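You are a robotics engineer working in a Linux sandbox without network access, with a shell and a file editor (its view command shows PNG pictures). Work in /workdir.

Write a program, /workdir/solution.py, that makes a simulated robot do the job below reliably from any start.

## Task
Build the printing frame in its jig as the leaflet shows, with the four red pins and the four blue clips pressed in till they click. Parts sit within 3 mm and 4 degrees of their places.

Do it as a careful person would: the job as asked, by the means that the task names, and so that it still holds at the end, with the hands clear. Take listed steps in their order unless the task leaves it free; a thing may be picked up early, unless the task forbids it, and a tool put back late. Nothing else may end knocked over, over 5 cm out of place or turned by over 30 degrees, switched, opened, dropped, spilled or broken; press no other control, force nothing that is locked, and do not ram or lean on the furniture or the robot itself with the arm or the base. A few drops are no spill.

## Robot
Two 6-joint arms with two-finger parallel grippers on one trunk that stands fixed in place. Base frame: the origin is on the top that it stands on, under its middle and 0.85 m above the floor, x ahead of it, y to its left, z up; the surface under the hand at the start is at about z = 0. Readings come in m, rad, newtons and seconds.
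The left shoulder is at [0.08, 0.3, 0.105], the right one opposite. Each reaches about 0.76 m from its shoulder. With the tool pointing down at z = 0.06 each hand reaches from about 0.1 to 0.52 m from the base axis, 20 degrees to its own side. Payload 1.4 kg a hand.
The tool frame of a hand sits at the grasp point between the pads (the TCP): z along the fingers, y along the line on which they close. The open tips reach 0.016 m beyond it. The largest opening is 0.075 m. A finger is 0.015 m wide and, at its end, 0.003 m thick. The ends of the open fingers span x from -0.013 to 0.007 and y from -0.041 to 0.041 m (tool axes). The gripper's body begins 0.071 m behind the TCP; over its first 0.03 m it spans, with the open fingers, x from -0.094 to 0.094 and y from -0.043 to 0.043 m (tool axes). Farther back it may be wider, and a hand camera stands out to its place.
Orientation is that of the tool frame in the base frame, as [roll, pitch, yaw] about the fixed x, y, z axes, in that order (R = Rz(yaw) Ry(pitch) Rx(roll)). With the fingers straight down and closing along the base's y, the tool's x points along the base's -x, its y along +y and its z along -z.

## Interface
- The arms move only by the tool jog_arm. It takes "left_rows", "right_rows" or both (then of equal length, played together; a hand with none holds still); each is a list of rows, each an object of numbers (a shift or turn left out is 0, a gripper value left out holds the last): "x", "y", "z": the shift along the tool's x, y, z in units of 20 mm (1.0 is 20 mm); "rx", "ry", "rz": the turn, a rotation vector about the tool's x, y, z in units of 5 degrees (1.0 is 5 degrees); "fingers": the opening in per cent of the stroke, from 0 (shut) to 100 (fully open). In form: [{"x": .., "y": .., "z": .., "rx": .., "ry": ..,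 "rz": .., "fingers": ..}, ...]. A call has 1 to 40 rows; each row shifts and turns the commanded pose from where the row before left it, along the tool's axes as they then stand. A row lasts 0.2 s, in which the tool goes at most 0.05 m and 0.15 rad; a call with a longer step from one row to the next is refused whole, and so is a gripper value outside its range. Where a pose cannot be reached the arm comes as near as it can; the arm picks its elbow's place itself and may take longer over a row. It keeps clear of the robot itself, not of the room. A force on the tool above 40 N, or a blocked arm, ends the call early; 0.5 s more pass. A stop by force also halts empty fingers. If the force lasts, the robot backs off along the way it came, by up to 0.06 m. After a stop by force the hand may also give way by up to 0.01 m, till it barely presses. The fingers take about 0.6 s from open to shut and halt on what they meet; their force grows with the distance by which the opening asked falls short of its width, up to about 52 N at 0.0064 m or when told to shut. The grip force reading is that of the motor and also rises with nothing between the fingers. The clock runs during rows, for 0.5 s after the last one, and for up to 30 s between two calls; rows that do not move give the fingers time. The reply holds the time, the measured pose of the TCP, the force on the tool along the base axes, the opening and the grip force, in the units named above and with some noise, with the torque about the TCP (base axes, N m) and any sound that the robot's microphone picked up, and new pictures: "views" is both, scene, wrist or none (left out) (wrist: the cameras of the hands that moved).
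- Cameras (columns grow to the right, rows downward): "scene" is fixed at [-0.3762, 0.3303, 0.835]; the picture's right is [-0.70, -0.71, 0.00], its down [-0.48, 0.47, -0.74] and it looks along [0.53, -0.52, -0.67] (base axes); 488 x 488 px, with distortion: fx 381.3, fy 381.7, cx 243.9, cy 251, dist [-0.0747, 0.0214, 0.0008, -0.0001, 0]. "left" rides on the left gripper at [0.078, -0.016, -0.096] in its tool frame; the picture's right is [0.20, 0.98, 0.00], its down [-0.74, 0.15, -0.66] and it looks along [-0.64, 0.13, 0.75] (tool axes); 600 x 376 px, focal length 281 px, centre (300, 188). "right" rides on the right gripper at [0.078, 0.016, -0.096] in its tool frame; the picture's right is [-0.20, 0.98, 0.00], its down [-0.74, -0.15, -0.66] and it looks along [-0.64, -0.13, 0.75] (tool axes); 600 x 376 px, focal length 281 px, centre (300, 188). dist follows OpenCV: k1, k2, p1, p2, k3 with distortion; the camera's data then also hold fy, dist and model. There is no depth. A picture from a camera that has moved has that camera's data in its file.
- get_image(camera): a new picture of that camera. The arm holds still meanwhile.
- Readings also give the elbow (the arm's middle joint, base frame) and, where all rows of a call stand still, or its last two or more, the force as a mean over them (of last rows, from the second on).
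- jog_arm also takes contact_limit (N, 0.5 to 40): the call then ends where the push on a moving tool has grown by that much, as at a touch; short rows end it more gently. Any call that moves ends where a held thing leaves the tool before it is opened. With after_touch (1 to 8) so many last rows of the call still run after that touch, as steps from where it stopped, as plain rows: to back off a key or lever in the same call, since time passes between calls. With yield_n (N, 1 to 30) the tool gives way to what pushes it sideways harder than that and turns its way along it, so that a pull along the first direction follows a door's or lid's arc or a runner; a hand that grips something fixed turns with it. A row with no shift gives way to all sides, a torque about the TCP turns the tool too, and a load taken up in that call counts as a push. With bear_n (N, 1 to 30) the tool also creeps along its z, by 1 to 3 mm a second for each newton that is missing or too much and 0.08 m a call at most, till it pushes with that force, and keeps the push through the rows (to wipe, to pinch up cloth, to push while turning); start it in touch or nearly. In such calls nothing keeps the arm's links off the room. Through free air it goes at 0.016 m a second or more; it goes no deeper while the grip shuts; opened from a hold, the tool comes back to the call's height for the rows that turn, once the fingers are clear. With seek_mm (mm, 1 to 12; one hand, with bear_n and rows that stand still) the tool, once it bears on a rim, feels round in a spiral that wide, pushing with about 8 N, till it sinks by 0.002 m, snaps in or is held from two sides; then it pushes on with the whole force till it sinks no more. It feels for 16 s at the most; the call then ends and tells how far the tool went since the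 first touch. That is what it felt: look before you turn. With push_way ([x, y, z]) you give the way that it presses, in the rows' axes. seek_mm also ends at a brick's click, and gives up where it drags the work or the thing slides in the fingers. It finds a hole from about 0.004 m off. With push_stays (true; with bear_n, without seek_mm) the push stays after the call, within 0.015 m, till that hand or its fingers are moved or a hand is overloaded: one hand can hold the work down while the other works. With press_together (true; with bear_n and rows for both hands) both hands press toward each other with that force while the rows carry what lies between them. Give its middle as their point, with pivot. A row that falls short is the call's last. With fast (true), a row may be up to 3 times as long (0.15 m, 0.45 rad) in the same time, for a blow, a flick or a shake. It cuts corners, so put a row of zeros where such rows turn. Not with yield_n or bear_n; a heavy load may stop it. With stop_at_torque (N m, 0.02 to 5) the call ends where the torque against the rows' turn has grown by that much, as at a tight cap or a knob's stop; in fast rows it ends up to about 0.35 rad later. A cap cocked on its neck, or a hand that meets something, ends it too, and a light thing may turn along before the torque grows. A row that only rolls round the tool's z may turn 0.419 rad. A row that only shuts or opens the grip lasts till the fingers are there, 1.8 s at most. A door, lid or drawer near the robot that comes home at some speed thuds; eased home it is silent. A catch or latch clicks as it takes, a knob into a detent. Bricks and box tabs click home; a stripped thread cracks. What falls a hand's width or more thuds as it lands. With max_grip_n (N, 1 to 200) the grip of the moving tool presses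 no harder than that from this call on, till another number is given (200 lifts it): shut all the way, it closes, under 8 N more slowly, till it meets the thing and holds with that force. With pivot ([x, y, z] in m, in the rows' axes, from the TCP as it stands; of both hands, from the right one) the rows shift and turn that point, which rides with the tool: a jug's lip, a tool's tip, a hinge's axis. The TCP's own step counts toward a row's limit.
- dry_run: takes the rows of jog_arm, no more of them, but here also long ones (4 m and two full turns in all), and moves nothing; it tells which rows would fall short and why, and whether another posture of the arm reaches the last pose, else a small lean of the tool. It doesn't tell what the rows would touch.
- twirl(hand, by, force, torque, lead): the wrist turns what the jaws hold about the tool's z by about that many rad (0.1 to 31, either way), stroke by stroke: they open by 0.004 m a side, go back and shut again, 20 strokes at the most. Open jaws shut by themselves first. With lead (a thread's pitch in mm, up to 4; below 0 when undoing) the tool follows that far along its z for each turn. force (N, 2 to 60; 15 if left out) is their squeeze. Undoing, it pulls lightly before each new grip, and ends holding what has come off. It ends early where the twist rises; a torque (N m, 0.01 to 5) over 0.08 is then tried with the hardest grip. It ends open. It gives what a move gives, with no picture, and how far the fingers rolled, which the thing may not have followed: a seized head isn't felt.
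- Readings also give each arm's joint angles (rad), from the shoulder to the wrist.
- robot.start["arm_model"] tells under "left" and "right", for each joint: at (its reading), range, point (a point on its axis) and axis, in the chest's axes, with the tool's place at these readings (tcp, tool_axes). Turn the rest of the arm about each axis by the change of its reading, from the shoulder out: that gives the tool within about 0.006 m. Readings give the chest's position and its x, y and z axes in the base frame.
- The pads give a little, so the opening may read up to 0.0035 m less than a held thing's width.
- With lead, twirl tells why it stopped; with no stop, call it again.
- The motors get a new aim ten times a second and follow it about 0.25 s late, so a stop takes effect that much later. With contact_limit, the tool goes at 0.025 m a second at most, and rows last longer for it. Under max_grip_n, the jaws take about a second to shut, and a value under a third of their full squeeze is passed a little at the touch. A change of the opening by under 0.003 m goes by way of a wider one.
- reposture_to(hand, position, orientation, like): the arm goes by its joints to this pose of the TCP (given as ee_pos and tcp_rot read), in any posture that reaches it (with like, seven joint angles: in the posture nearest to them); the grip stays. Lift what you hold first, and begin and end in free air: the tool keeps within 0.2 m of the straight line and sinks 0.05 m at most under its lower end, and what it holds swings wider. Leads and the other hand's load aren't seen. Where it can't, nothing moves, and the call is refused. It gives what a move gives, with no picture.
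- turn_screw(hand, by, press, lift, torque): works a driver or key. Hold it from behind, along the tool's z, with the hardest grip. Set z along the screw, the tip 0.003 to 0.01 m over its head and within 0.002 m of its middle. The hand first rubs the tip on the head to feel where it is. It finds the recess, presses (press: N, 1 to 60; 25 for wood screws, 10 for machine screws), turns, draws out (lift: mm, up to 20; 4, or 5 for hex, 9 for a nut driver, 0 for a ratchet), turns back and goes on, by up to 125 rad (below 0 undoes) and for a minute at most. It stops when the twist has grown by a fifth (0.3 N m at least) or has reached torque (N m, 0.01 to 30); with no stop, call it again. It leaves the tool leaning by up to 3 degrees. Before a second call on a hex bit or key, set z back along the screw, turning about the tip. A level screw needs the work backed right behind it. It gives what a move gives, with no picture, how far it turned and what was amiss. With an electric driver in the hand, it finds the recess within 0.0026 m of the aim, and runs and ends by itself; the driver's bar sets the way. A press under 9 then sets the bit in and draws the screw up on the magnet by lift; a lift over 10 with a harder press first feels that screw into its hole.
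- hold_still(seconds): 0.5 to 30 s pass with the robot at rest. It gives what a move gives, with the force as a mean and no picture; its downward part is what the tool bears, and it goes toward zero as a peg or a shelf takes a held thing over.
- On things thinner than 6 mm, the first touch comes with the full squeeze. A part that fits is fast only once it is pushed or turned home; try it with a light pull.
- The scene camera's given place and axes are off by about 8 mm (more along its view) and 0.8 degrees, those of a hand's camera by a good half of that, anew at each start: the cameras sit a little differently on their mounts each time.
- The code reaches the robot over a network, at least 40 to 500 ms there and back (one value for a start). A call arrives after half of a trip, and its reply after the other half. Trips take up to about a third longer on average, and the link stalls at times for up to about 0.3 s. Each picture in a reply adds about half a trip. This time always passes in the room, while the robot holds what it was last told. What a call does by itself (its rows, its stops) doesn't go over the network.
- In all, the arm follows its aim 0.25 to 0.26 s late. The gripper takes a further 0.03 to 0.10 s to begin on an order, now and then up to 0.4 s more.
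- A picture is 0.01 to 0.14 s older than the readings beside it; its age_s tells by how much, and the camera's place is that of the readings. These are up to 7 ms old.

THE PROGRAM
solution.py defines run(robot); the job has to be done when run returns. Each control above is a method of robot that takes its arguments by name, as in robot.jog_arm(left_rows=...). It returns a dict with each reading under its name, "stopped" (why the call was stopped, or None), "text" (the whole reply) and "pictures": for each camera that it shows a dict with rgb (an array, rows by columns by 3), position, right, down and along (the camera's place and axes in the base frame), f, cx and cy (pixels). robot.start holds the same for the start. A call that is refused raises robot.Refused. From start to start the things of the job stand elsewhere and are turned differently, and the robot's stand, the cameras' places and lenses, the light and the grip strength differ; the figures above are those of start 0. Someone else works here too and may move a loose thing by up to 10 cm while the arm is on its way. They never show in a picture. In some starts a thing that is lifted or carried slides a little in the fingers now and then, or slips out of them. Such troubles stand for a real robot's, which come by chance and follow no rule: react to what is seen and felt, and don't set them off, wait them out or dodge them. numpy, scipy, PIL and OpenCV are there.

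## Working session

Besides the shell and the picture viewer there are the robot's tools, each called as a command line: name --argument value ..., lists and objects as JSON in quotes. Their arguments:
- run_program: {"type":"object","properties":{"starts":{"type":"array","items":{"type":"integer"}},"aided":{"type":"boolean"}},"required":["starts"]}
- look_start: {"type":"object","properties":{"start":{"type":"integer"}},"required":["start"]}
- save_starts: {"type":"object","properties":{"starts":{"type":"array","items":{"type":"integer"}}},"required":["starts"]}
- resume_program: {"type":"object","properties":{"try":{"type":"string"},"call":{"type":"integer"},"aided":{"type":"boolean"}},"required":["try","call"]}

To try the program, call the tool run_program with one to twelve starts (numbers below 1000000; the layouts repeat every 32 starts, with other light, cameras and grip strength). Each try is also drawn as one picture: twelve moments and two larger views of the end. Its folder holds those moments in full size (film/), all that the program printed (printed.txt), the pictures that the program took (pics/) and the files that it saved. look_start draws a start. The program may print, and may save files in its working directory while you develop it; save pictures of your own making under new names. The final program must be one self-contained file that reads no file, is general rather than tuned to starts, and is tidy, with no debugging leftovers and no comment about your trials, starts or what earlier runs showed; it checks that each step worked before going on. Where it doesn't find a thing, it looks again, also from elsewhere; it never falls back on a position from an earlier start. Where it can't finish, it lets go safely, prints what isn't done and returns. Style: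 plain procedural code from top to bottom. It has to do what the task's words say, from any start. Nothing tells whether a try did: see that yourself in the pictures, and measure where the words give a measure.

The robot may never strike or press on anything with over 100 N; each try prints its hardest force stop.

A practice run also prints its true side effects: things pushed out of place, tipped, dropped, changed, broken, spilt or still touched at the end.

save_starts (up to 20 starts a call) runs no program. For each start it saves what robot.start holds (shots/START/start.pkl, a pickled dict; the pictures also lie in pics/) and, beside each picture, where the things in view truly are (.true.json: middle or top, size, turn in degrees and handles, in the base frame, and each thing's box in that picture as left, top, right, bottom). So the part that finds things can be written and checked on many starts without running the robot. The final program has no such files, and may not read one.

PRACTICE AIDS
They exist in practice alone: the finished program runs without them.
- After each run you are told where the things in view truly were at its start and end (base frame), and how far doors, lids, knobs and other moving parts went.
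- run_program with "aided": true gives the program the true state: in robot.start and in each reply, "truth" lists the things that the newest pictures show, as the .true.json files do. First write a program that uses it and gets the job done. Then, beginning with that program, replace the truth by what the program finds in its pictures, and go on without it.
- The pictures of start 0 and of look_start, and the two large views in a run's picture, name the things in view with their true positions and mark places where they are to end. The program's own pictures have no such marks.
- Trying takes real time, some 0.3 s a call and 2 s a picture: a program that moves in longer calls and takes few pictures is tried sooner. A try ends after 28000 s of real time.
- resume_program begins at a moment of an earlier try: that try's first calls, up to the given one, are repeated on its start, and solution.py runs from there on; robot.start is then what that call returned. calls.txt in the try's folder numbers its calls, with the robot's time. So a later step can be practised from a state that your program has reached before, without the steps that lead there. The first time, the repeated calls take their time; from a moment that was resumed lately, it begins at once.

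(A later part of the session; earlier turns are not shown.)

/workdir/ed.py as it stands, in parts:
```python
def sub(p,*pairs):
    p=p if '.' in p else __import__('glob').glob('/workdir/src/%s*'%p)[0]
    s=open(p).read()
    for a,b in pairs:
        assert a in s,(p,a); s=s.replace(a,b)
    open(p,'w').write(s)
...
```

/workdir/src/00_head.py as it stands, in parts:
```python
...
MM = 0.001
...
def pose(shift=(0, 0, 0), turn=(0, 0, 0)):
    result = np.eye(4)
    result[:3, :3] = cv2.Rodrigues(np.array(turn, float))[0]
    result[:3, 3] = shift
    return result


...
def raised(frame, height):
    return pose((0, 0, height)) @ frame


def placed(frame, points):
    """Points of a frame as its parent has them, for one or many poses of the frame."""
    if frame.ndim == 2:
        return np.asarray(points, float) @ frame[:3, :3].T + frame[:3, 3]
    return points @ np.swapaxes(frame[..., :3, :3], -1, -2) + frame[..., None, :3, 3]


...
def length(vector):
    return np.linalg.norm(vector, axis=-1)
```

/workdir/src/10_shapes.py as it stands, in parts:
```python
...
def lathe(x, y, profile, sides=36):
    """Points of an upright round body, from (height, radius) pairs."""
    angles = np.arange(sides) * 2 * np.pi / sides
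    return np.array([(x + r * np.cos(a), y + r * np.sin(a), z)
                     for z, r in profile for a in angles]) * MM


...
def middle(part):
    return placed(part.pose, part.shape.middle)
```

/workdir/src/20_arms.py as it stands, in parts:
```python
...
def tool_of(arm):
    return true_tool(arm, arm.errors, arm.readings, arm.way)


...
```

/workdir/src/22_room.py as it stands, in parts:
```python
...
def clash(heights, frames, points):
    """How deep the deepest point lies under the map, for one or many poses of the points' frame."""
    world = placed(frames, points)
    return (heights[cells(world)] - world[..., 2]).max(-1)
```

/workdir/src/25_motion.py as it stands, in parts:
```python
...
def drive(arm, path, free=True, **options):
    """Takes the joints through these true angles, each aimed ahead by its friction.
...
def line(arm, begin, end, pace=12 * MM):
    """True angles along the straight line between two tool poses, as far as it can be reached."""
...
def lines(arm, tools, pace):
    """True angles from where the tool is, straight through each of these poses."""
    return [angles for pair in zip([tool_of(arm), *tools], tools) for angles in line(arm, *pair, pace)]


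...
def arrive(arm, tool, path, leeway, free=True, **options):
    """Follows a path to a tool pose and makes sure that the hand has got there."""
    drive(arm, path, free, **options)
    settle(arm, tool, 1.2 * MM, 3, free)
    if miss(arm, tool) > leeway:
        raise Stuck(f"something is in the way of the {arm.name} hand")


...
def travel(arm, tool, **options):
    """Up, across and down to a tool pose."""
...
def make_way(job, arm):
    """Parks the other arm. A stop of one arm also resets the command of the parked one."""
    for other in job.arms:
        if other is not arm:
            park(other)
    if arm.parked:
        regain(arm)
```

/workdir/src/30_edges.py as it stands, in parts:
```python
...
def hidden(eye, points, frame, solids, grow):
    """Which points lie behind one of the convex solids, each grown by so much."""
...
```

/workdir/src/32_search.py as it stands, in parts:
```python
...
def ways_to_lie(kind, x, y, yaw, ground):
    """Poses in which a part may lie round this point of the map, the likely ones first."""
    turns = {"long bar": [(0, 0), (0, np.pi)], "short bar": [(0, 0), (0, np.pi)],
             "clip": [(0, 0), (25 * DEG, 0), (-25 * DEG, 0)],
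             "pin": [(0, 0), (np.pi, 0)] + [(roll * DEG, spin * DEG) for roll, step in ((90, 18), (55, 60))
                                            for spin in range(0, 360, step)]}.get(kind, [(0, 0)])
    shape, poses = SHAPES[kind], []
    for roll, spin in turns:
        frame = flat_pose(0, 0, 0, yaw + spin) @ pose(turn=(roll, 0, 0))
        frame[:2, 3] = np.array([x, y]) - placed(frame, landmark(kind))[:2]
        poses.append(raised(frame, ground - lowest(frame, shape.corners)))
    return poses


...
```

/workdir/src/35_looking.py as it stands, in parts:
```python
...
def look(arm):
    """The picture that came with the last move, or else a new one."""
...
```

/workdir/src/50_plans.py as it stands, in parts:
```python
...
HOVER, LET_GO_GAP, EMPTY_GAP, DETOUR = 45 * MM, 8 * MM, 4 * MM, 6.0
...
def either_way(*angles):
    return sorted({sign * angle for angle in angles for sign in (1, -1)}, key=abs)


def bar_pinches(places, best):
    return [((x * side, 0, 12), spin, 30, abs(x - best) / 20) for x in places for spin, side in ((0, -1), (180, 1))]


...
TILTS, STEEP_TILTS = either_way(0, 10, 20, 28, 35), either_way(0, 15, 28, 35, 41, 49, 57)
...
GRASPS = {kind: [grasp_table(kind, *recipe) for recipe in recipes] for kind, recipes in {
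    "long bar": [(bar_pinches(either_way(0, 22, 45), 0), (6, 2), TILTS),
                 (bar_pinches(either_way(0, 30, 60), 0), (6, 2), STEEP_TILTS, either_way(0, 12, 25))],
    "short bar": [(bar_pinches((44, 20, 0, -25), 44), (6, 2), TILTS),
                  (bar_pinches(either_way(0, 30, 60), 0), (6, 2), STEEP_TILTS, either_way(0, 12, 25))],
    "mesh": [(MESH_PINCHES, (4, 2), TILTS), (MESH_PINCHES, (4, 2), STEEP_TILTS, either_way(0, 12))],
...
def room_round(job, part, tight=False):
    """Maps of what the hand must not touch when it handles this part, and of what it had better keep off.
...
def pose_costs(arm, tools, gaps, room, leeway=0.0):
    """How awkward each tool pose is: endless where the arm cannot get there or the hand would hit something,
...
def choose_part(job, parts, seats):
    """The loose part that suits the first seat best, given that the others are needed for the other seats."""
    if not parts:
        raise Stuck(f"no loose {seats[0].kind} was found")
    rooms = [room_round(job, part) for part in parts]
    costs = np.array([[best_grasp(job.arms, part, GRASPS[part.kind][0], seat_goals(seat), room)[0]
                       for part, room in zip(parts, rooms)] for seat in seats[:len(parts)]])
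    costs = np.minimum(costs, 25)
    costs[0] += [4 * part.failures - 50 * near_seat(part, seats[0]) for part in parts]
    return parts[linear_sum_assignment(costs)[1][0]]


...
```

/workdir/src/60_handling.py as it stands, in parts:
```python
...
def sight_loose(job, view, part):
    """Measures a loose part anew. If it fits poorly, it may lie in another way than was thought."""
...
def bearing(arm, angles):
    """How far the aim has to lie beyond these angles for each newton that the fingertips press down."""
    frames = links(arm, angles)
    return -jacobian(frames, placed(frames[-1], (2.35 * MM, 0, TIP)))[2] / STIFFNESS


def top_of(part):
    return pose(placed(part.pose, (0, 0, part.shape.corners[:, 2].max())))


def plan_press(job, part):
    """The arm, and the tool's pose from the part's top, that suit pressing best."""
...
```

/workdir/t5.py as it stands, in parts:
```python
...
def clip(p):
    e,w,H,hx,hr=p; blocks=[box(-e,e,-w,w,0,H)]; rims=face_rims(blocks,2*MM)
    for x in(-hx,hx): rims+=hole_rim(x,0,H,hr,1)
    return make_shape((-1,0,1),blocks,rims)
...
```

```bash
cd /workdir && cat > pw.py <<'E'
# pw.py RUN n,n,... : wrist pictures by file number -> v/a.png
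import sys,glob,cv2,numpy as np
run=glob.glob('runs/*'+sys.argv[1])[0]
ims=[]
for c in sys.argv[2].split(','):
    f=glob.glob(run+'/pics/%03d_*.png'%int(c))[0]
    im=cv2.imread(f); cv2.putText(im,c,(5,25),0,.8,(0,255,0),2); ims.append(im)
if len(ims)%2: ims.append(ims[0]*0)
cv2.imwrite('v/a.png',np.vstack([np.hstack(ims[i:i+2]) for i in range(0,len(ims),2)]))
E
python3 pw.py 034_start228 94,96,99,103,105,107,108,111; cat runs/034_start228/printed.txt; cat devrun.py; cat x2.py
```

```text
Gave up: no way to grasp the short bar was found
Not done: 2 x short bar not fitted, 4 x pin not fitted, 1 x mesh not fitted, 4 x clip not fitted
"""dev helpers appended to the built program"""
import pickle,time,sys,os,copy
np.set_printoptions(precision=4,suppress=True,linewidth=200)
DEV=SimpleNamespace(n=0,t=0,log=[],f=None,last=None,view=None,stuck=0,cap=14)
def tr(*a):
    if DEV.f is None: DEV.f=open('trace.txt','w')
    print('%d %.0fs'%(DEV.n,DEV.t),*a,file=DEV.f,flush=True)
def mm(v,d=1): return ' '.join('%.*f'%(d,x*1000) for x in np.ravel(v))
def st(v): return mm(v[:3])+' | '+' '.join('%.1f'%(x/DEG) for x in v[3:])
class Rec:
    def __init__(s,robot): s.r=robot; s.start=robot.start; s.Refused=robot.Refused
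    def __getattr__(s,n):
        if n=='r' or n.startswith('__'): raise AttributeError(n)
        def f(**k):
            r=getattr(s.r,n)(**k); DEV.n+=1; DEV.t=r.get('t',DEV.t); DEV.last=r
            DEV.log.append(('call',DEV.n,n,k,{a:b for a,b in r.items() if a!='pictures'}))
            if r.get('stopped'): tr('STOPPED',r['stopped'])
            for a in r:
                if 'hear' in a: tr('SOUND',r[a])
            if 'short by' in r['text']: tr('SHORT',[l for l in r['text'].split('\n') if 'short by' in l][0][-110:])
            return r
        return f
def save_log(): pickle.dump(DEV.log,open('log.pkl','wb'))
def slim(job):
    j=copy.copy(job); j.arms=[copy.copy(a) for a in job.arms]
    for a in j.arms: a.robot=None; a.picture=None; a.reply=None; a.walls=None
    j.ground=np.packbits(job.ground>0) if job.ground is not None else None
    return j
class P(pickle.Pickler):
    def persistent_id(s,o):
        if isinstance(o,SimpleNamespace) and hasattr(o,'pieces'): return [k for k,v in SHAPES.items() if v is o][0]
class U(pickle.Unpickler):
    def persistent_load(s,k): return SHAPES[k]
def checkpoint(job,tag,extra=None):
    P(open('ck_%d.pkl'%DEV.n,'wb')).dump((slim(job),extra)); tr('CHECKPOINT',tag)
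def unpack(path):
    job,extra=U(open(path,'rb')).load()
    job.ground=np.float32(np.unpackbits(job.ground)[:MAP_X.size].reshape(MAP_X.shape)*BOARD)
    for a in job.arms: a.walls=walls_round(job.jig.pose[:2,3],job.arms); a.__dict__.setdefault("setbacks",[])
    job.__dict__.setdefault('work',job.jig)
    for a in job.arms: a.__dict__.setdefault('sounds','')
    for p in job.parts: p.__dict__.setdefault('home',bool(p.seat))
    return job,extra
def restore(robot,path):
    job,extra=unpack(path); DEV.n=int(path.split('_')[-1][:-4])
    for a in job.arms: a.robot=robot; take_readings(a,robot.start); regain(a); a.bias*=0; a.picture=None
    return job,extra
def wrap(name,after):
    f=globals()[name]
    def g(*a,**k):
        r=f(*a,**k); after(r,*a,**k); return r
    globals()[name]=g
def _look(v,arm):
    v.n=DEV.n; v.name=arm.name; v.gap=arm.gap
    DEV.log.append(('view',DEV.n,arm.name,dict(tool=v.tool,camera=v.camera,gap=arm.gap,readings=v.readings,way=v.way,focal=v.focal,centre=v.centre)))
def _refit(s,job,views,part,guess,*a,**k):
  tr('  fit',part.kind,'pic',*[v.n for v in views],'q%.2f/%d'%(s.quality,s.hits),st(between(guess,s.pose)))
  for view in views:
    DEV.log.append(('fit',view.n,view.name,dict(kind=part.kind,guess=guess,pose=s.pose,tool=view.tool,camera=view.camera,doubt=a[0],q=s.quality,others=[(o.kind,o.pose) for o in others_than(job,part)])))
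def _drive(r,arm,path,*a,**k):
    if len(path): tr('  drive',arm.name[0],len(path),'err',st(between(tool_at(arm,path[-1]),tool_of(arm))),'dq',mm(angles_of(arm)-path[-1],0),'bias',mm(arm.bias,0),'way',''.join('-0+'[int(w)+1] for w in arm.way))
def _plan(c,job,part,seats,arms,**k):
    g=c.grasp; tr('plan',part.kind,mm(middle(part),0),'tilt %.0f'%(tilt_of(part.pose)/DEG),c.arm.name,'cost %.1f'%c.cost,'skew %.0f'%(length(between(g.pose,g.held)[3:])/DEG),'tooltilt %.0f'%(180-tilt_of(part.pose@g.pose)/DEG),'open',mm(g.opening,0),len(c.goals))
wrap('look',_look); wrap('refit',_refit); wrap('drive',_drive); wrap('plan',_plan)
wrap('measure_grip',lambda r,job,arm,view: tr('  grip gap',mm(arm.gap),'mid',mm(placed(arm.grip,arm.load.shape.middle))))
wrap('sight_goal',lambda t,job,arm,goal,*a,**k: tr('  at',st(between(t,tool_of(arm)@arm.grip))))
wrap('sits',lambda r,kind,place,frame,*a: tr('sits',kind,r,st(between(place,frame))))
wrap('plan_press',lambda r,job,part: tr('press',r[0].name,'tilt %.0f'%(180-tilt_of(r[1])/DEG)))
wrap('best_goal',lambda g,job,arm,seats,c: tr('goal',mm(g.pose[:3,3],0),'seat' if g.seat else 'station'))
def _send(r,arm,aims,**k):
    if k.get('rest')==2: tr('  push',mm(tool_of(arm)[:3,3]),arm.reply[arm.name+'_force'])
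wrap('send',_send)
def _init(s,*a):
    Exception.__init__(s,*a); tr('STUCK',*a); DEV.stuck+=1
    if DEV.stuck>DEV.cap: print('too many:',*a); raise SystemExit
Stuck.__init__=_init
wrap('survey',lambda r,job: [tr('found',p.kind,mm(middle(p),0),'yaw %.0f tilt %.0f'%(yaw_of(p.pose)/DEG,tilt_of(p.pose)/DEG)) for p in [job.jig]+job.parts])
wrap('sight_jig',lambda s,view,guess: tr('  jig',view.n,s and 'q%.2f/%d '%(s.quality,s.hits)+st(between(guess,s.pose))))
wrap('calibrate',lambda r,job,arm,d: tr('errors',*[mm(arm.errors[s],0)+' /' for s in(AT_FOOT,ZERO,MOUNT)]))
def truth(reply,name): return [t for t in reply.get('truth',[]) if name in t['name']]

def carry_on(robot,job,seats=None,until=None):
    try:
        for kind in PLACES:
            done=sum(p.home for p in stock(job,kind))
            if done==KINDS[kind].count: continue
            if not seats or seats[0].kind!=kind: seats=seats_for(job,kind)[done:]
            while seats:
                press_again(job,[fill_seat(job,seats)]); seats=seats[1:]; checkpoint(job,kind,seats)
            if kind==until: break
        else: press_again(job,2*(stock(job,'clip')+stock(job,'pin')))
    except (Stuck,robot.Refused) as e: print('GAVE UP',e)
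    finish(job)
def run(robot):
    robot=Rec(robot)
    try:
        job=new_job(robot); survey(job); checkpoint(job,'survey'); carry_on(robot,job)
    finally: save_log()
```

View /workdir/v/a.png

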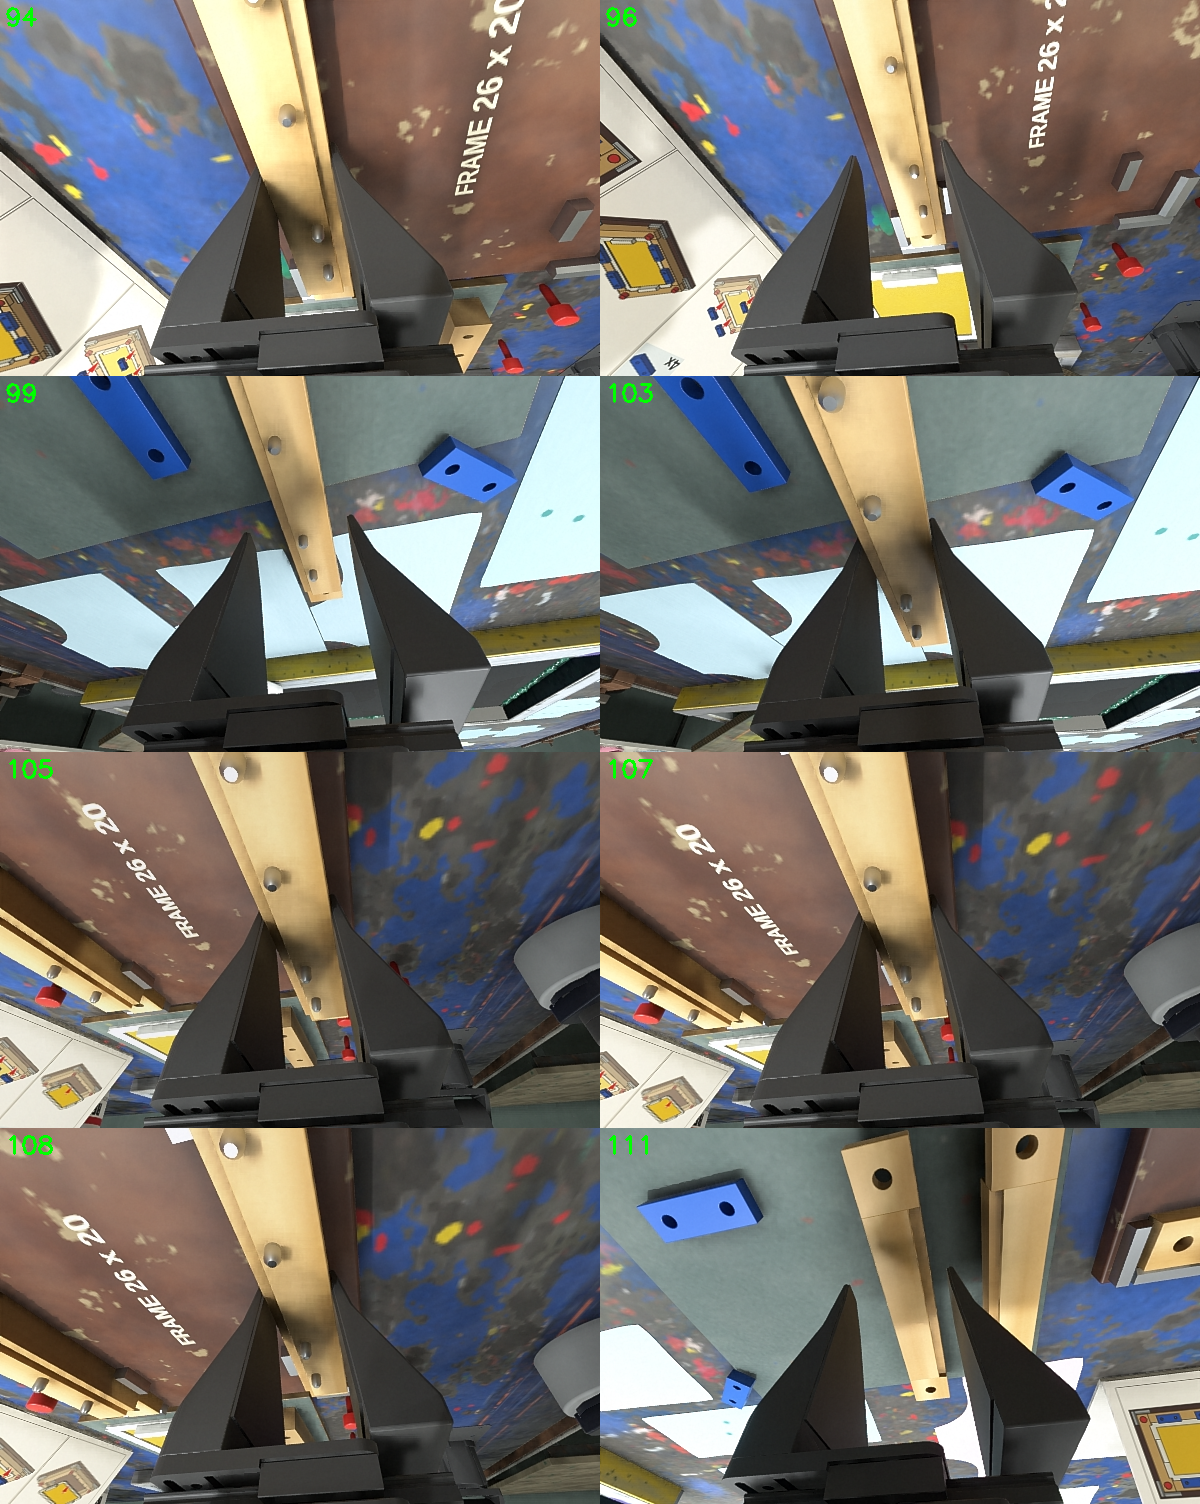

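```bash
cd /workdir && ls runs/034_start228/pics/*.png | sed 's/.*\///' | tail -22 | tr '\n' ' '; L=$(ls runs/034_start228/pics/*.png | sed 's/.*\///;s/_.*//' | awk '$1>111' | head -12 | tr '\n' ',' | sed 's/,$//'); echo $L; python3 pw.py 034_start228 $L
```

```text
108_right.png 110_right.png 111_right.png 119_right.png 123_right.png 124_right.png 125_right.png 127_right.png 136_right.png 137_right.png 140_right.png 141_right.png 142_right.png 144_right.png 145_right.png 146_right.png 148_right.png 150_right.png 151_right.png 153_right.png 154_right.png 155_right.png 119,123,124,125,127,136,137,140,141,142,144,145
```

View /workdir/v/a.png

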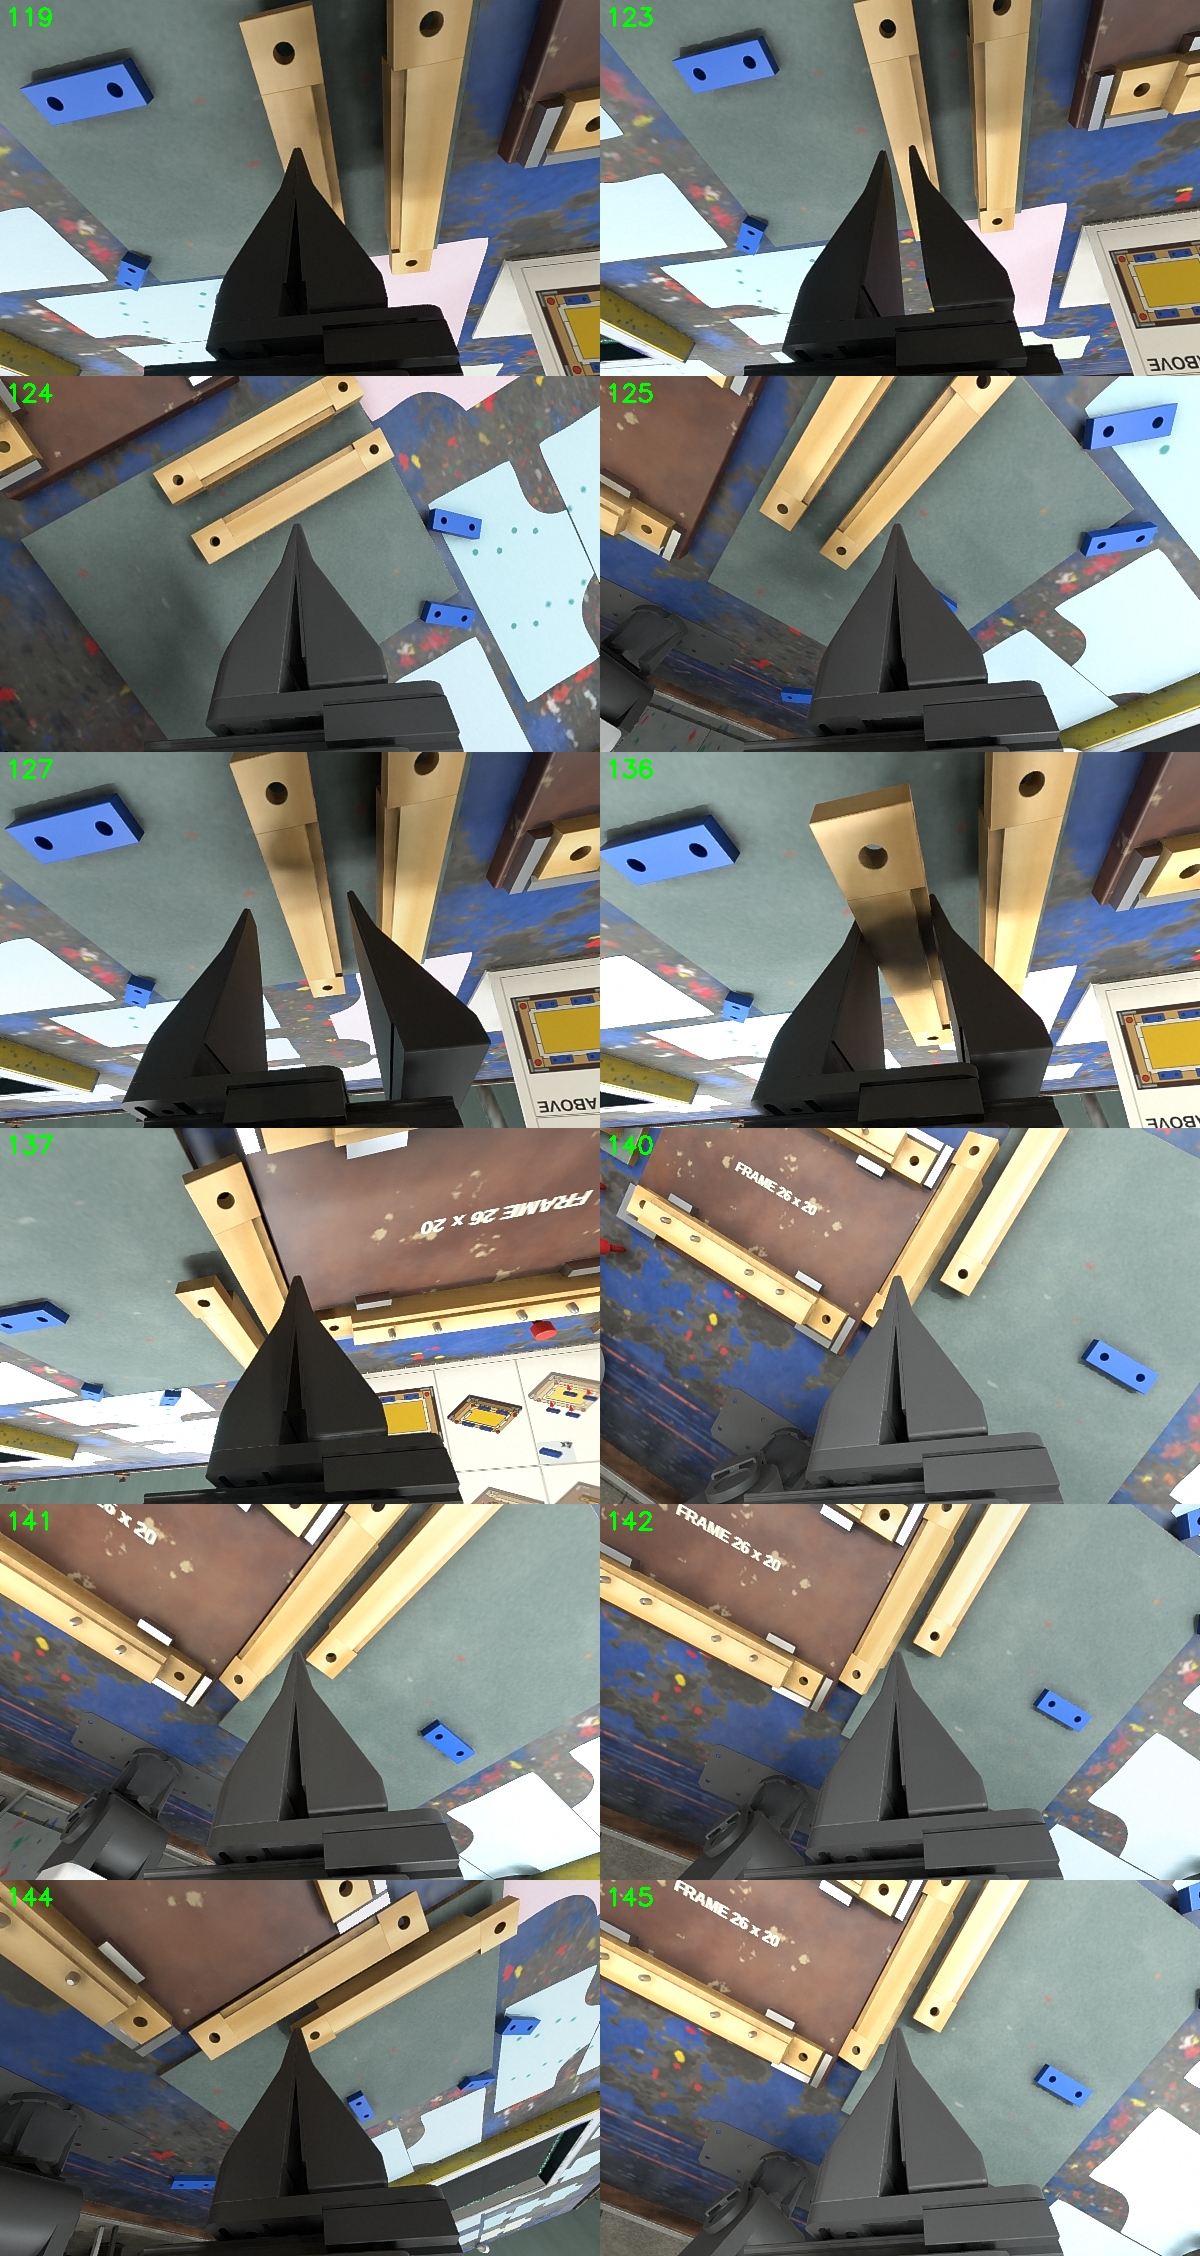

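```bash
cd /workdir && for d in runs/02[5-9]* runs/03[0-3]*; do if [ -f $d/trace.txt ]; then n=$(grep -c "slipped" $d/trace.txt); if [ $n -gt 0 ]; then echo "== $d"; grep -n -B3 -A0 "slipped" $d/trace.txt | grep -v "drive\|  at\|  fit" | cut -c1-120; fi; fi; done | head -150; ls runs | wc -l; ls runs/02[5-9]* runs/03[0-3]* -d | wc -l
```

```text
== runs/025_start6
1176-577 1486s   grip gap 21.3 mid -11.7 0.5 25.4
1177-577 1486s goal 140 -605 -0 station
1179:579 1500s STUCK the clip has slipped out of the fingers
== runs/028_start98
1180:604 1824s STUCK the mesh has slipped out of the fingers
== runs/029_start73
495:269 826s STUCK the mesh has slipped out of the fingers
== runs/033_start220
437:234 739s STUCK the pin has slipped out of the fingers
111
59
```

```bash
cd /workdir && for d in runs/02[5-9]* runs/03[0-3]*; do if [ -f $d/trace.txt ]; then grep "STUCK" $d/trace.txt | cut -d' ' -f4- ; fi; done | sed 's/(.*//' | sort | uniq -c | sort -rn; cat tt.py; cat x8.py
```

```text
     41 no way to grasp the pin was found
     19 the right arm was stopped: it could not follow
     14 the pin is no longer where it was
     14 something is in the way of the right hand
     13 the pin does not go into its place
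     13 the mesh does not go into its place
      9 the right arm did not get there 
      9 the pin did not click
      6 the clip did not click
      6 something is in the way of the left hand
      5 the clip is no longer where it was
      4 the right arm was stopped: stopped in row 4 
      3 the right arm was stopped: stopped in row 1 
      3 no loose pin was found
      2 the right arm was stopped: stopped in row 9 
      2 the right arm was stopped: stopped in row 7 
      2 the mesh has slipped out of the fingers
      2 the long bar is no longer where it was
      2 the left arm was stopped: stopped in row 1 
      2 the left arm has no place to look from
      2 the fingers missed the pin
      2 the fingers missed the clip
      1 the right arm was stopped: stopped in row 8 
      1 the pin has slipped out of the fingers
      1 the mesh does not stay in its place
      1 the left arm was stopped: stopped in row 9 
      1 the left arm was stopped: it could not follow
      1 the clip has slipped out of the fingers
# python3 tt.py run word [from to] : truth changes of things whose name has the word
import pickle,sys,glob
run=glob.glob('runs/*'+sys.argv[1])[0]; a,b=(int(x) for x in (sys.argv[3:5] or (0,9999)))
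last={}
for e in pickle.load(open(run+'/log.pkl','rb')):
    if e[0]=='call' and e[4].get('truth') and a<=e[1]<=b:
        s=[(t['name'].split()[0][:5],*[round(x*1000) for x in t['centre']],'yaw',t.get('yaw'),'tilt',t.get('tilt'),'foot',round(t.get('foot_top_z',[0])[0]*1000)) for t in e[4]['truth'] if any(w in t['name'] for w in sys.argv[2].split(',')) and 'board' not in t['name']]
        n=[x for x in s if x not in last]
        for x in n: last[x]=1
        if n: print(e[1],' ; '.join(' '.join(map(str,x)) for x in n))
def drag(job,bar,pivot,ang,shift):
    old=bar.pose.copy(); s=np.sign(pivot)
    new=old@pose((0,-shift-MM,0))@pose((pivot,0,0),(0,0,s*ang))@pose((-pivot,0,0))
    try: slide_back(job,bar,new_seat(bar.kind,job.jig,inverse(job.jig.pose)@new))
    except Stuck: pass
    free_hands(job); bar.pose=old
    tr('DRAGGED',ang/DEG,shift)
wrap('slide_back',lambda r,job,bar,seat: tr('SLID'))
def run(robot):
    robot=Rec(robot)
    rng=np.random.default_rng(int(robot.start['pictures']['right']['rgb'].sum())%1000)
    try:
        job=new_job(robot); survey(job); checkpoint(job,'survey')
        try:
            for kind in PLACES:
                seats=seats_for(job,kind)
                while seats:
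                    fill_seat(job,seats)
                    if kind=='pin' and len(seats)==4 and rng.random()<0.6: drag(job,seats[0].base,seats[0].offset[0,3],rng.uniform(1.2,4)*DEG,0)
                    if kind=='pin' and len(seats)==3 and rng.random()<0.3: drag(job,seats[1].base,seats[1].offset[0,3],0,rng.uniform(3,7)*MM)
                    seats=seats[1:]; checkpoint(job,kind,seats)
            press_again(job)
        except (Stuck,robot.Refused) as e: print('GAVE UP',e)
        finish(job)
    finally: save_log()
```

```bash
cd /workdir && for r in 025_start6 028_start98 029_start73 033_start220; do echo "== $r"; grep -B8 -A12 "slipped" runs/$r/trace.txt | grep -v "  at\|  fit" | cut -c1-150; done; cat x7.py | head -40; cat ed.py; cat tf.sh; cat fin.py
```

```text
== 025_start6
573 1479s   drive r 2 err -2.2 -0.0 -0.5 | -0.0 -0.1 0.1 dq -1 8 -21 10 1 1 bias 0 -5 1 -2 1 -0 way ++-+++
574 1480s   drive r 2 err -2.6 0.5 -3.0 | -0.2 -0.2 0.1 dq 0 -3 -8 6 2 1 bias 0 -4 3 -3 1 -0 way +-+-++
575 1482s   drive r 6 err -0.5 0.1 -0.6 | 0.0 0.1 0.2 dq -0 3 -9 8 0 3 bias 0 -4 3 -3 1 -0 way +++--+
577 1486s   drive r 7 err -0.3 0.8 1.7 | 0.2 -0.0 0.2 dq 1 12 -19 7 -4 4 bias 0 -7 7 -5 2 -0 way ++-+++
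577 1486s   grip gap 21.3 mid -11.7 0.5 25.4
577 1486s goal 140 -605 -0 station
579 1500s   drive r 62 err 0.6 1.7 0.5 | -0.4 0.1 -0.1 dq 2 2 0 -1 6 -0 bias -0 -8 7 -5 0 0 way -++-+-
579 1500s STUCK the clip has slipped out of the fingers
580 1500s STOPPED stopped in row 1 (right hand): the held thing left the tool; the commanded pose is now the measured one
581 1501s STUCK the right arm was stopped: stopped in row 1 (right hand): the held thing left the tool; the commanded pose is now the measured one
584 1505s   drive r 7 err -1.0 -0.4 -1.8 | 0.1 -0.5 -0.1 dq 0 -10 3 -1 -2 -1 bias -0 -5 6 -4 1 0 way +--+-+
585 1512s   drive r 17 err 0.3 0.7 0.9 | 0.3 -0.4 0.3 dq -4 -9 8 -10 4 -4 bias 1 -3 4 -2 0 1 way ++-+--
586 1515s   drive r 5 err 0.1 0.0 0.1 | 0.3 0.3 0.0 dq 2 -4 6 -7 -6 1 bias 0 -2 3 -0 1 1 way -++-+-
586 1515s plan clip 139 -595 6 tilt 0 right cost 1.3 skew 0 tooltilt 0 open 38 2
587 1525s   drive r 21 err 0.7 1.3 0.9 | -0.4 0.2 0.2 dq -0 1 3 -1 7 3 bias 0 -2 2 0 -0 1 way -++-++
587 1525s plan clip 139 -595 6 tilt 0 right cost 0.9 skew 0 tooltilt 0 open 38 2
588 1527s   drive r 6 err -0.6 -0.4 0.1 | 0.1 -0.1 0.1 dq -1 1 -1 -1 -1 2 bias 0 -3 2 0 0 1 way -++---
589 1528s   drive r 5 err 0.3 -0.6 -0.5 | 0.1 -0.1 0.1 dq -1 -3 2 -0 -1 1 bias 0 -3 2 0 0 1 way -++---
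591 1532s   drive r 7 err 1.5 -0.1 0.5 | 0.1 0.2 -0.1 dq 1 -2 5 0 -3 -1 bias -0 -2 1 0 1 1 way +--++-
== 028_start98
596 1811s plan mesh 318 -143 45 tilt 1 left cost 2.5 skew 0 tooltilt 10 open 28 2
597 1813s   drive l 6 err -1.3 -0.5 0.4 | 0.2 0.0 -0.4 dq 3 2 -2 -3 -3 -4 bias -0 -3 2 -2 -1 -0 way +-+-+-
598 1815s   drive l 2 err 1.9 0.4 -0.5 | -0.2 0.3 0.1 dq -2 0 -1 7 -2 -1 bias 0 -3 2 -4 -0 -0 way --++++
599 1816s   drive l 2 err -1.6 0.2 -0.0 | 0.2 -0.1 -0.1 dq 3 -0 -1 -3 -2 3 bias -0 -3 2 -3 0 -0 way +-+-++
600 1817s   drive l 2 err 2.3 -0.3 -1.0 | -0.1 0.0 0.2 dq -5 -3 3 3 1 -2 bias 1 -3 2 -4 -0 0 way --+++-
601 1819s   drive l 5 err 0.0 1.2 -0.3 | -0.1 -0.1 -0.3 dq 1 -5 7 -1 2 -4 bias 1 -3 2 -4 -0 0 way +++-+-
602 1820s   drive l 2 err 0.4 0.7 -0.9 | -0.0 -0.1 0.1 dq -1 -4 4 0 1 1 bias 1 -3 2 -4 -0 0 way -+---+
604 1824s   drive l 7 err -0.1 1.2 1.2 | -0.4 0.2 0.0 dq 2 6 -5 8 1 1 bias 0 -4 4 -6 -0 0 way ++-+--
604 1824s STUCK the mesh has slipped out of the fingers
605 1825s STOPPED stopped in row 1 (left hand): the held thing left the tool; the commanded pose is now the measured one
606 1826s STUCK the left arm was stopped: stopped in row 1 (left hand): the held thing left the tool; the commanded pose is now the measured one
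609 1838s   drive l 47 err -2.9 1.2 -0.2 | -0.1 -0.8 0.0 dq 3 -3 1 -13 -0 4 bias -0 -4 3 -2 0 -1 way +-+--+
611 1845s   drive r 30 err 0.4 -0.7 0.1 | -0.1 -0.4 -0.0 dq 5 -5 1 -1 -7 6 bias -1 1 0 -0 2 -1 way +-++++
612 1850s   drive r 10 err -1.0 0.5 -0.1 | 0.1 -0.0 0.3 dq -1 5 -4 1 -2 3 bias -1 -0 1 -0 2 -2 way --+-+-
613 1855s   drive r 9 err 0.6 0.2 1.3 | 0.4 0.4 -0.1 dq 1 7 -1 2 5 -4 bias -1 -2 2 -1 1 -1 way ++-+-+
614 1859s   drive r 8 err -0.5 0.5 0.3 | -0.3 0.0 -0.3 dq -1 -2 4 -7 -1 -2 bias -1 -2 1 1 1 -1 way -++-++
615 1864s   drive r 12 err 1.6 -0.5 -0.6 | 0.1 0.2 -0.0 dq 4 -3 -0 5 1 2 bias -2 -1 1 0 1 -1 way +-+---
== 029_start73
263 811s plan mesh 422 250 16 tilt 0 left cost 1.0 skew 0 tooltilt 0 open 28 2
264 817s   drive l 26 err -0.2 1.1 -1.4 | -0.2 -0.5 -0.1 dq 2 -8 5 -5 3 -1 bias 1 -2 -0 1 -2 3 way +++-+-
264 817s plan mesh 422 251 14 tilt 0 left cost 0.7 skew 0 tooltilt 0 open 28 2
265 819s   drive l 6 err -1.4 -0.0 -1.3 | -0.0 -0.1 0.1 dq -0 2 -9 4 0 1 bias 1 -2 2 0 -2 2 way +++--+
266 820s   drive l 2 err 0.3 -0.2 0.7 | 0.1 0.0 0.2 dq -0 -0 3 -2 -2 3 bias 1 -2 1 1 -2 2 way +-+--+
267 822s   drive l 5 err -0.4 0.3 -0.9 | -0.0 -0.3 -0.0 dq 1 -5 3 -4 -0 0 bias 1 -2 1 1 -2 2 way +++-+-
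269 826s   drive l 7 err 1.3 0.7 0.8 | -0.4 0.6 -0.2 dq -1 5 -2 7 7 -5 bias 2 -3 2 -1 -2 2 way ---++-
269 826s STUCK the mesh has slipped out of the fingers
270 827s STOPPED stopped in row 1 (left hand): the held thing left the tool; the commanded pose is now the measured one
271 828s STUCK the left arm was stopped: stopped in row 1 (left hand): the held thing left the tool; the commanded pose is now the measured one
274 832s   drive l 7 err 1.2 -0.5 -0.7 | -0.0 0.1 0.1 dq -1 -4 3 2 0 1 bias 2 -2 1 -1 -2 2 way -+-++-
275 838s   drive l 18 err 0.2 -0.4 0.7 | 0.0 -0.1 -0.2 dq 2 -1 3 -3 -1 -0 bias 1 -2 0 -0 -1 2 way --+-++
277 853s   drive l 37 err 0.1 -0.1 0.1 | 0.2 0.3 0.0 dq 1 -4 6 -8 -4 -2 bias 1 -1 -1 2 -0 3 way +-+---
279 870s   drive l 41 err 1.2 -2.2 -0.3 | 0.1 -0.2 0.1 dq 6 -5 2 3 -4 8 bias -0 -0 -2 1 0 1 way -+-+++
280 875s   drive l 13 err -0.4 0.8 -0.9 | -0.1 0.1 0.3 dq -4 -1 -0 0 2 2 bias 1 0 -2 1 -0 -0 way +-+-++
281 879s   drive l 8 err 0.7 -1.0 0.4 | 0.2 -0.0 -0.4 dq 3 1 -2 3 1 -5 bias -0 -0 -1 0 -0 1 way -+-+--
281 879s plan mesh 425 254 16 tilt 0 left cost 5.2 skew 0 tooltilt 20 open 28 2
282 889s   drive l 24 err 0.4 -0.5 0.6 | 0.1 -0.1 -0.2 dq -1 -2 5 -5 -1 -4 bias 0 0 -3 2 -0 2 way +++---
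282 889s plan mesh 424 254 15 tilt 0 left cost 4.6 skew 0 tooltilt 20 open 28 2
== 033_start220
227 728s plan pin 210 74 15 tilt 0 right cost 0.9 skew 0 tooltilt 0 open 34 18
228 730s   drive r 6 err -0.0 1.4 -0.2 | -0.3 0.0 0.1 dq 0 1 -2 -3 2 2 bias 1 -1 -2 1 -1 2 way +++-++
229 732s   drive r 2 err 1.0 -1.2 0.8 | 0.4 0.3 0.3 dq 0 2 1 6 1 6 bias 1 -1 -2 -0 -2 2 way ++++-+
230 733s   drive r 2 err 0.1 -1.6 1.0 | 0.5 -0.1 0.1 dq 0 1 2 4 -5 1 bias 1 -1 -2 -1 -2 2 way +-+---
231 734s   drive r 2 err -0.4 2.2 -1.5 | -0.4 -0.2 -0.4 dq 2 1 -8 -1 1 -5 bias 1 -1 -0 -1 -2 2 way +---+-
232 736s   drive r 5 err 0.3 0.6 0.5 | -0.1 0.1 0.0 dq 0 1 1 -3 3 0 bias 1 -1 -0 -1 -2 2 way -++-++
234 739s   drive r 7 err -1.2 -1.5 -0.0 | 0.1 -0.2 -0.1 dq -3 -3 4 -1 -3 -4 bias 1 -0 -1 -1 -1 3 way ---+--
234 739s STUCK the pin has slipped out of the fingers
235 740s STOPPED stopped in row 1 (right hand): the held thing left the tool; the commanded pose is now the measured one
236 740s STUCK the right arm did not get there (stopped in row 1 (right hand): the held thing left the tool; the commanded pose is now the measured on
238 746s   drive r 18 err 0.7 1.6 -0.1 | -0.4 0.1 0.0 dq 1 -0 -0 -6 3 4 bias 1 -0 -1 1 -2 2 way --+-++
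239 749s   drive r 6 err 0.5 -0.8 -0.7 | -0.1 -0.1 0.4 dq 0 -5 1 2 -1 9 bias 1 1 -2 1 -1 -0 way -+++++
240 754s   drive r 14 err 0.0 1.5 -1.2 | -0.4 -0.0 -0.1 dq 0 -1 -3 -3 -0 -2 bias 1 1 -1 1 -1 1 way +-+---
240 754s sits short bar True 0.2 -0.2 -0.4 | 0.3 -0.1 0.7
242 764s   drive r 43 err 1.4 0.5 0.3 | -0.1 0.5 -0.1 dq 1 3 -2 8 1 -1 bias 0 0 -0 -1 -2 2 way -+-++-
def run(robot):
    import pickle,time
    job=new_job(robot); out=[]; rng=np.random.default_rng(int(abs(robot.start['left_ee_pos'][0])*1e6)+int(time.time())%1000)
    right,left=job.arms; park(left)
    arm=right
    travel(arm,flat_pose(.3,-.25,.14)@pose(turn=(0,np.pi,0))); regain(arm)
    here=links(arm,arm.aim)[-1]; t0=time.time()
    while len(out)<1500 and time.time()-t0<420:
        if rng.random()<.6: r=rng.uniform(.06,.2); a=rng.uniform(-1.9,1.6); p=(.06+r*np.cos(a),-.3+r*np.sin(a),rng.uniform(.01,.12))
        else: p=(rng.uniform(.03,.24),rng.uniform(-.2,.2),rng.uniform(.01,.12))
        T=flat_pose(*p,rng.uniform(-np.pi,np.pi))@pose(turn=(rng.normal(0,.2),np.pi+rng.normal(0,.3),0))
        q=plain_joints(arm,T)
        if not np.isfinite(q).all() or min((q-JOINT_RANGE[0]).min(),(JOINT_RANGE[1]-q).min())<.03: continue
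        rows=[];f=here
        for s in (.5,1):
            g=links(arm,arm.aim+(q-arm.aim)*s)[-1]; st=between(f,g); f=g
            rows.append(dict(zip(("x","y","z","rx","ry","rz"),np.r_[st[:3]/.02,st[3:]/(5*DEG)].tolist())))
        try: r=robot.dry_run(right_rows=rows); txt=r['text'] if isinstance(r,dict) else str(r)
        except robot.Refused as e: txt='REFUSED '+str(e)
        out.append((q,txt))
    pickle.dump(out,open('self.pkl','wb')); print(len(out))
def sub(p,*pairs):
    p=p if '.' in p else __import__('glob').glob('/workdir/src/%s*'%p)[0]
    s=open(p).read()
    for a,b in pairs:
        assert a in s,(p,a); s=s.replace(a,b)
    open(p,'w').write(s)
def cut(p,a,b,new):
    p=p if '.' in p else __import__('glob').glob('/workdir/src/%s*'%p)[0]
    s=open(p).read(); i=s.index(a); j=s.index(b,i) if b else len(s); open(p,'w').write(s[:i]+new+s[j:])
#!/bin/bash
# tf.sh RUN [from] [to] : short trace
grep -v " drive\|  jig\|found\|fit jig\|fit frame\|grip gap\|  fit\|push" runs/*$1/trace.txt | awk -v a=${2:-0} -v b=${3:-9999} '$1>=a && $1<=b' | cut -c1-${W:-110}
import pickle,sys,glob
for run in sorted(glob.glob('runs/'+sys.argv[1]+'*')):
    L=[e for e in pickle.load(open(run+'/log.pkl','rb')) if e[0]=='call' and e[4].get('truth')]
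    best=None
    for e in L:
        T=[t for t in e[4]['truth'] if any(w in t['name'] for w in('clip','pin','bar','mesh')) and 'board' not in t['name'] and 'rack' not in t['name']]
        if len(T)==13: best=(e[1],T)
    print(run,L[-1][1],best and (best[0],' '.join('%s%d'%(t['name'].split()[0][0],round(t['centre'][2]*1e3)) for t in best[1])))
```

```bash
cd /workdir && grep -h "did not get there" runs/03*/trace.txt runs/029*/trace.txt | cut -c1-200; cat t42.py | head -40; ls runs/032_start196 | head -30
```

```text
399 1263s STUCK the right arm did not get there (stopped in row 2 (right hand): the force on the tool passed its limit at 42 N (the readings are from after the stop); the commanded pose is now the mea
413 1292s STUCK the right arm did not get there (stopped in row 4 (right hand): the force on the tool passed its limit at 40 N (the readings are from after the stop); the commanded pose is now the mea
424 1316s STUCK the right arm did not get there (stopped in row 4 (right hand): the force on the tool passed its limit at 40 N (the readings are from after the stop); the commanded pose is now the mea
275 889s STUCK the right arm did not get there (stopped in row 10 (right hand): the held thing left the tool; the commanded pose is now the measured one)
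375 1124s STUCK the right arm did not get there (stopped in row 4 (right hand): the force on the tool passed its limit at 40 N (the readings are from after the stop); the commanded pose is now the mea
401 1175s STUCK the right arm did not get there (stopped in row 4 (right hand): the force on the tool passed its limit at 40 N (the readings are from after the stop); the commanded pose is now the mea
131 546s STUCK the right arm did not get there (stopped in row 10 (right hand): the held thing left the tool; the commanded pose is now the measured one)
85 404s STUCK the right arm did not get there (stopped in row 8 (right hand): the held thing left the tool; the commanded pose is now the measured one)
236 740s STUCK the right arm did not get there (stopped in row 1 (right hand): the held thing left the tool; the commanded pose is now the measured one)
import glob,re,numpy as np
qs=[]
for r in sorted(glob.glob('runs/02[6-9]_*')):
    try: L=open(r+'/trace.txt').read().split('\n')
    except: continue
    on=False; out=[]; n=0
    for l in L:
        if 'plan pin' in l: on=True
        if 'plan mesh' in l: on=False
        if on and 'fit short bar pic' in l:
            m=re.search(r'pic ([\d ]+) q([\d.]+)/(\d+) (.*)',l)
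            if len(m.group(1).split())==1:
                v=[float(x) for x in m.group(4).replace('|','').split()]; q=float(m.group(2)); qs.append(q); n+=1
                if q<0.55 or np.linalg.norm(v[:3])>3.5: out.append('%s:%s/%s(%s,%s,%s)'%(m.group(1),m.group(2)[1:],m.group(3),v[0],v[1],v[5]))
    if out: print(r,n,' '.join(out[:14]))
print(len(qs),np.percentile(qs,[1,2,5,10,50]))
calls.txt
ck_105.pkl
ck_129.pkl
ck_184.pkl
ck_236.pkl
ck_270.pkl
ck_297.pkl
ck_319.pkl
ck_343.pkl
ck_372.pkl
ck_401.pkl
ck_52.pkl
ck_68.pkl
ck_81.pkl
ck_93.pkl
film
film.png
log.pkl
pics
printed.txt
solution.py
trace.txt
```

```bash
cd /workdir && cat > /tmp/e.py <<'E'
import sys; sys.path.insert(0,'/workdir')
from ed import *
sub('50',
("""def bar_pinches(places, best):
    return [((x * side, 0, 12), spin, 30, abs(x - best) / 20) for x in places for spin, side in ((0, -1), (180, 1))]
""","""def bar_pinches(places, best, height=12, cost=0):
    return [((x * side, 0, height), spin, 30, cost + abs(x - best) / 20) for x in places for spin, side in ((0, -1), (180, 1))]
"""),
("""                 (bar_pinches(either_way(0, 30, 60), 0), (6, 2), STEEP_TILTS, either_way(0, 12, 25))],
    "short bar\"""","""                 (bar_pinches(either_way(0, 30, 60), 0), (6, 2), STEEP_TILTS, either_way(0, 12, 25)),
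                 (bar_pinches(either_way(0, 30, 60, 90), 0, 17, 3), (4, 2), STEEP_TILTS, either_way(0, 12))],
    "short bar\""""),
("""                  (bar_pinches(either_way(0, 30, 60), 0), (6, 2), STEEP_TILTS, either_way(0, 12, 25))],
    "mesh\"""","""                  (bar_pinches(either_way(0, 30, 60), 0), (6, 2), STEEP_TILTS, either_way(0, 12, 25)),
                  (bar_pinches(either_way(0, 30, 60, 90), 0, 17, 3), (4, 2), STEEP_TILTS, either_way(0, 12))],
    "mesh\""""),
("[4 * part.failures - 50","[7 * part.failures ** 2 - 50"),
)
sub('60',
("""def top_of(part):
    return pose(placed(part.pose, (0, 0, part.shape.corners[:, 2].max())))
""","""def top_of(part):
    \"\"\"The place on a part's upper side that lies over its middle.\"\"\"
    column = middle(part) + np.outer(np.arange(0, 30, 0.25) * MM, (0, 0, 1))
    return pose(column[hidden(column[-1] + (0, 0, 0.1), column, part.pose, part.shape.solids, 0).argmin()])
"""),
)
open('/workdir/src/60_handling.py','a').write('''

def draw_free(job, part):
    """Draws a part that is too hemmed in to be grasped some way off, with the shut fingertips pressed on its top."""
    arm, press_pose = plan_press(job, part)
    make_way(job, arm)
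    travel(arm, raised(top_of(part) @ press_pose, HOVER), opening=0, picture=True)
    sight_loose(job, look(arm), part)
    room, tool, grasps = room_round(job, part), top_of(part) @ press_pose, GRASPS[part.kind][0]
    shifts = np.array([[pose(way) for way in lathe(0, 0, [(0, far)], 12)] for far in range(0, 100, 10)])
    climb = clash(room.ground, shifts @ part.pose, part.shape.skin)
    hindrance = np.maximum(climb - max(climb[0, 0], 0), 0) / MM + pose_costs(arm, shifts @ tool, 0.0, room)
    picking = [pose_costs(other, (shifts @ part.pose)[:, :, None] @ grasps.pose, grasps.opening, room) + grasps.cost
               for other in job.arms]
    costs = np.maximum.accumulate(hindrance) + np.min(picking, (0, 3)).clip(0, 20) + 40 * length(shifts[..., :3, 3])
    shift = shifts[2:][np.unravel_index(costs[2:].argmin(), costs[2:].shape)]
    arrive(arm, raised(tool, 8 * MM), lines(arm, [raised(tool, 8 * MM)], 8 * MM), 4 * MM)
    pushed = [angles + 9 * bearing(arm, angles) for angles in line(arm, tool, shift @ tool, 4 * MM)]
    drive(arm, lines(arm, [tool], 3 * MM) + pushed[:1] * 3 + pushed, free=False)
    drive(arm, lines(arm, [raised(tool_of(arm), HOVER)], 6 * MM), free=False)
    part.pose = shift @ part.pose
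''')
E
python3 /tmp/e.py; sed -n 1,12p src/60_handling.py >/dev/null; grep -n "top_of" src/*.py
```

```text
src/60_handling.py:240:def top_of(part):
src/60_handling.py:250:        tools = top_of(part) @ PRESSES
src/60_handling.py:282:    travel(arm, raised(top_of(part) @ press_pose, 16 * MM), opening=0, picture=True)
src/60_handling.py:283:    tool = anchor(job, look(arm)) @ top_of(part) @ press_pose
src/60_handling.py:299:    travel(arm, raised(top_of(part) @ press_pose, HOVER), opening=0, picture=True)
src/60_handling.py:301:    room, tool, grasps = room_round(job, part), top_of(part) @ press_pose, GRASPS[part.kind][0]
```

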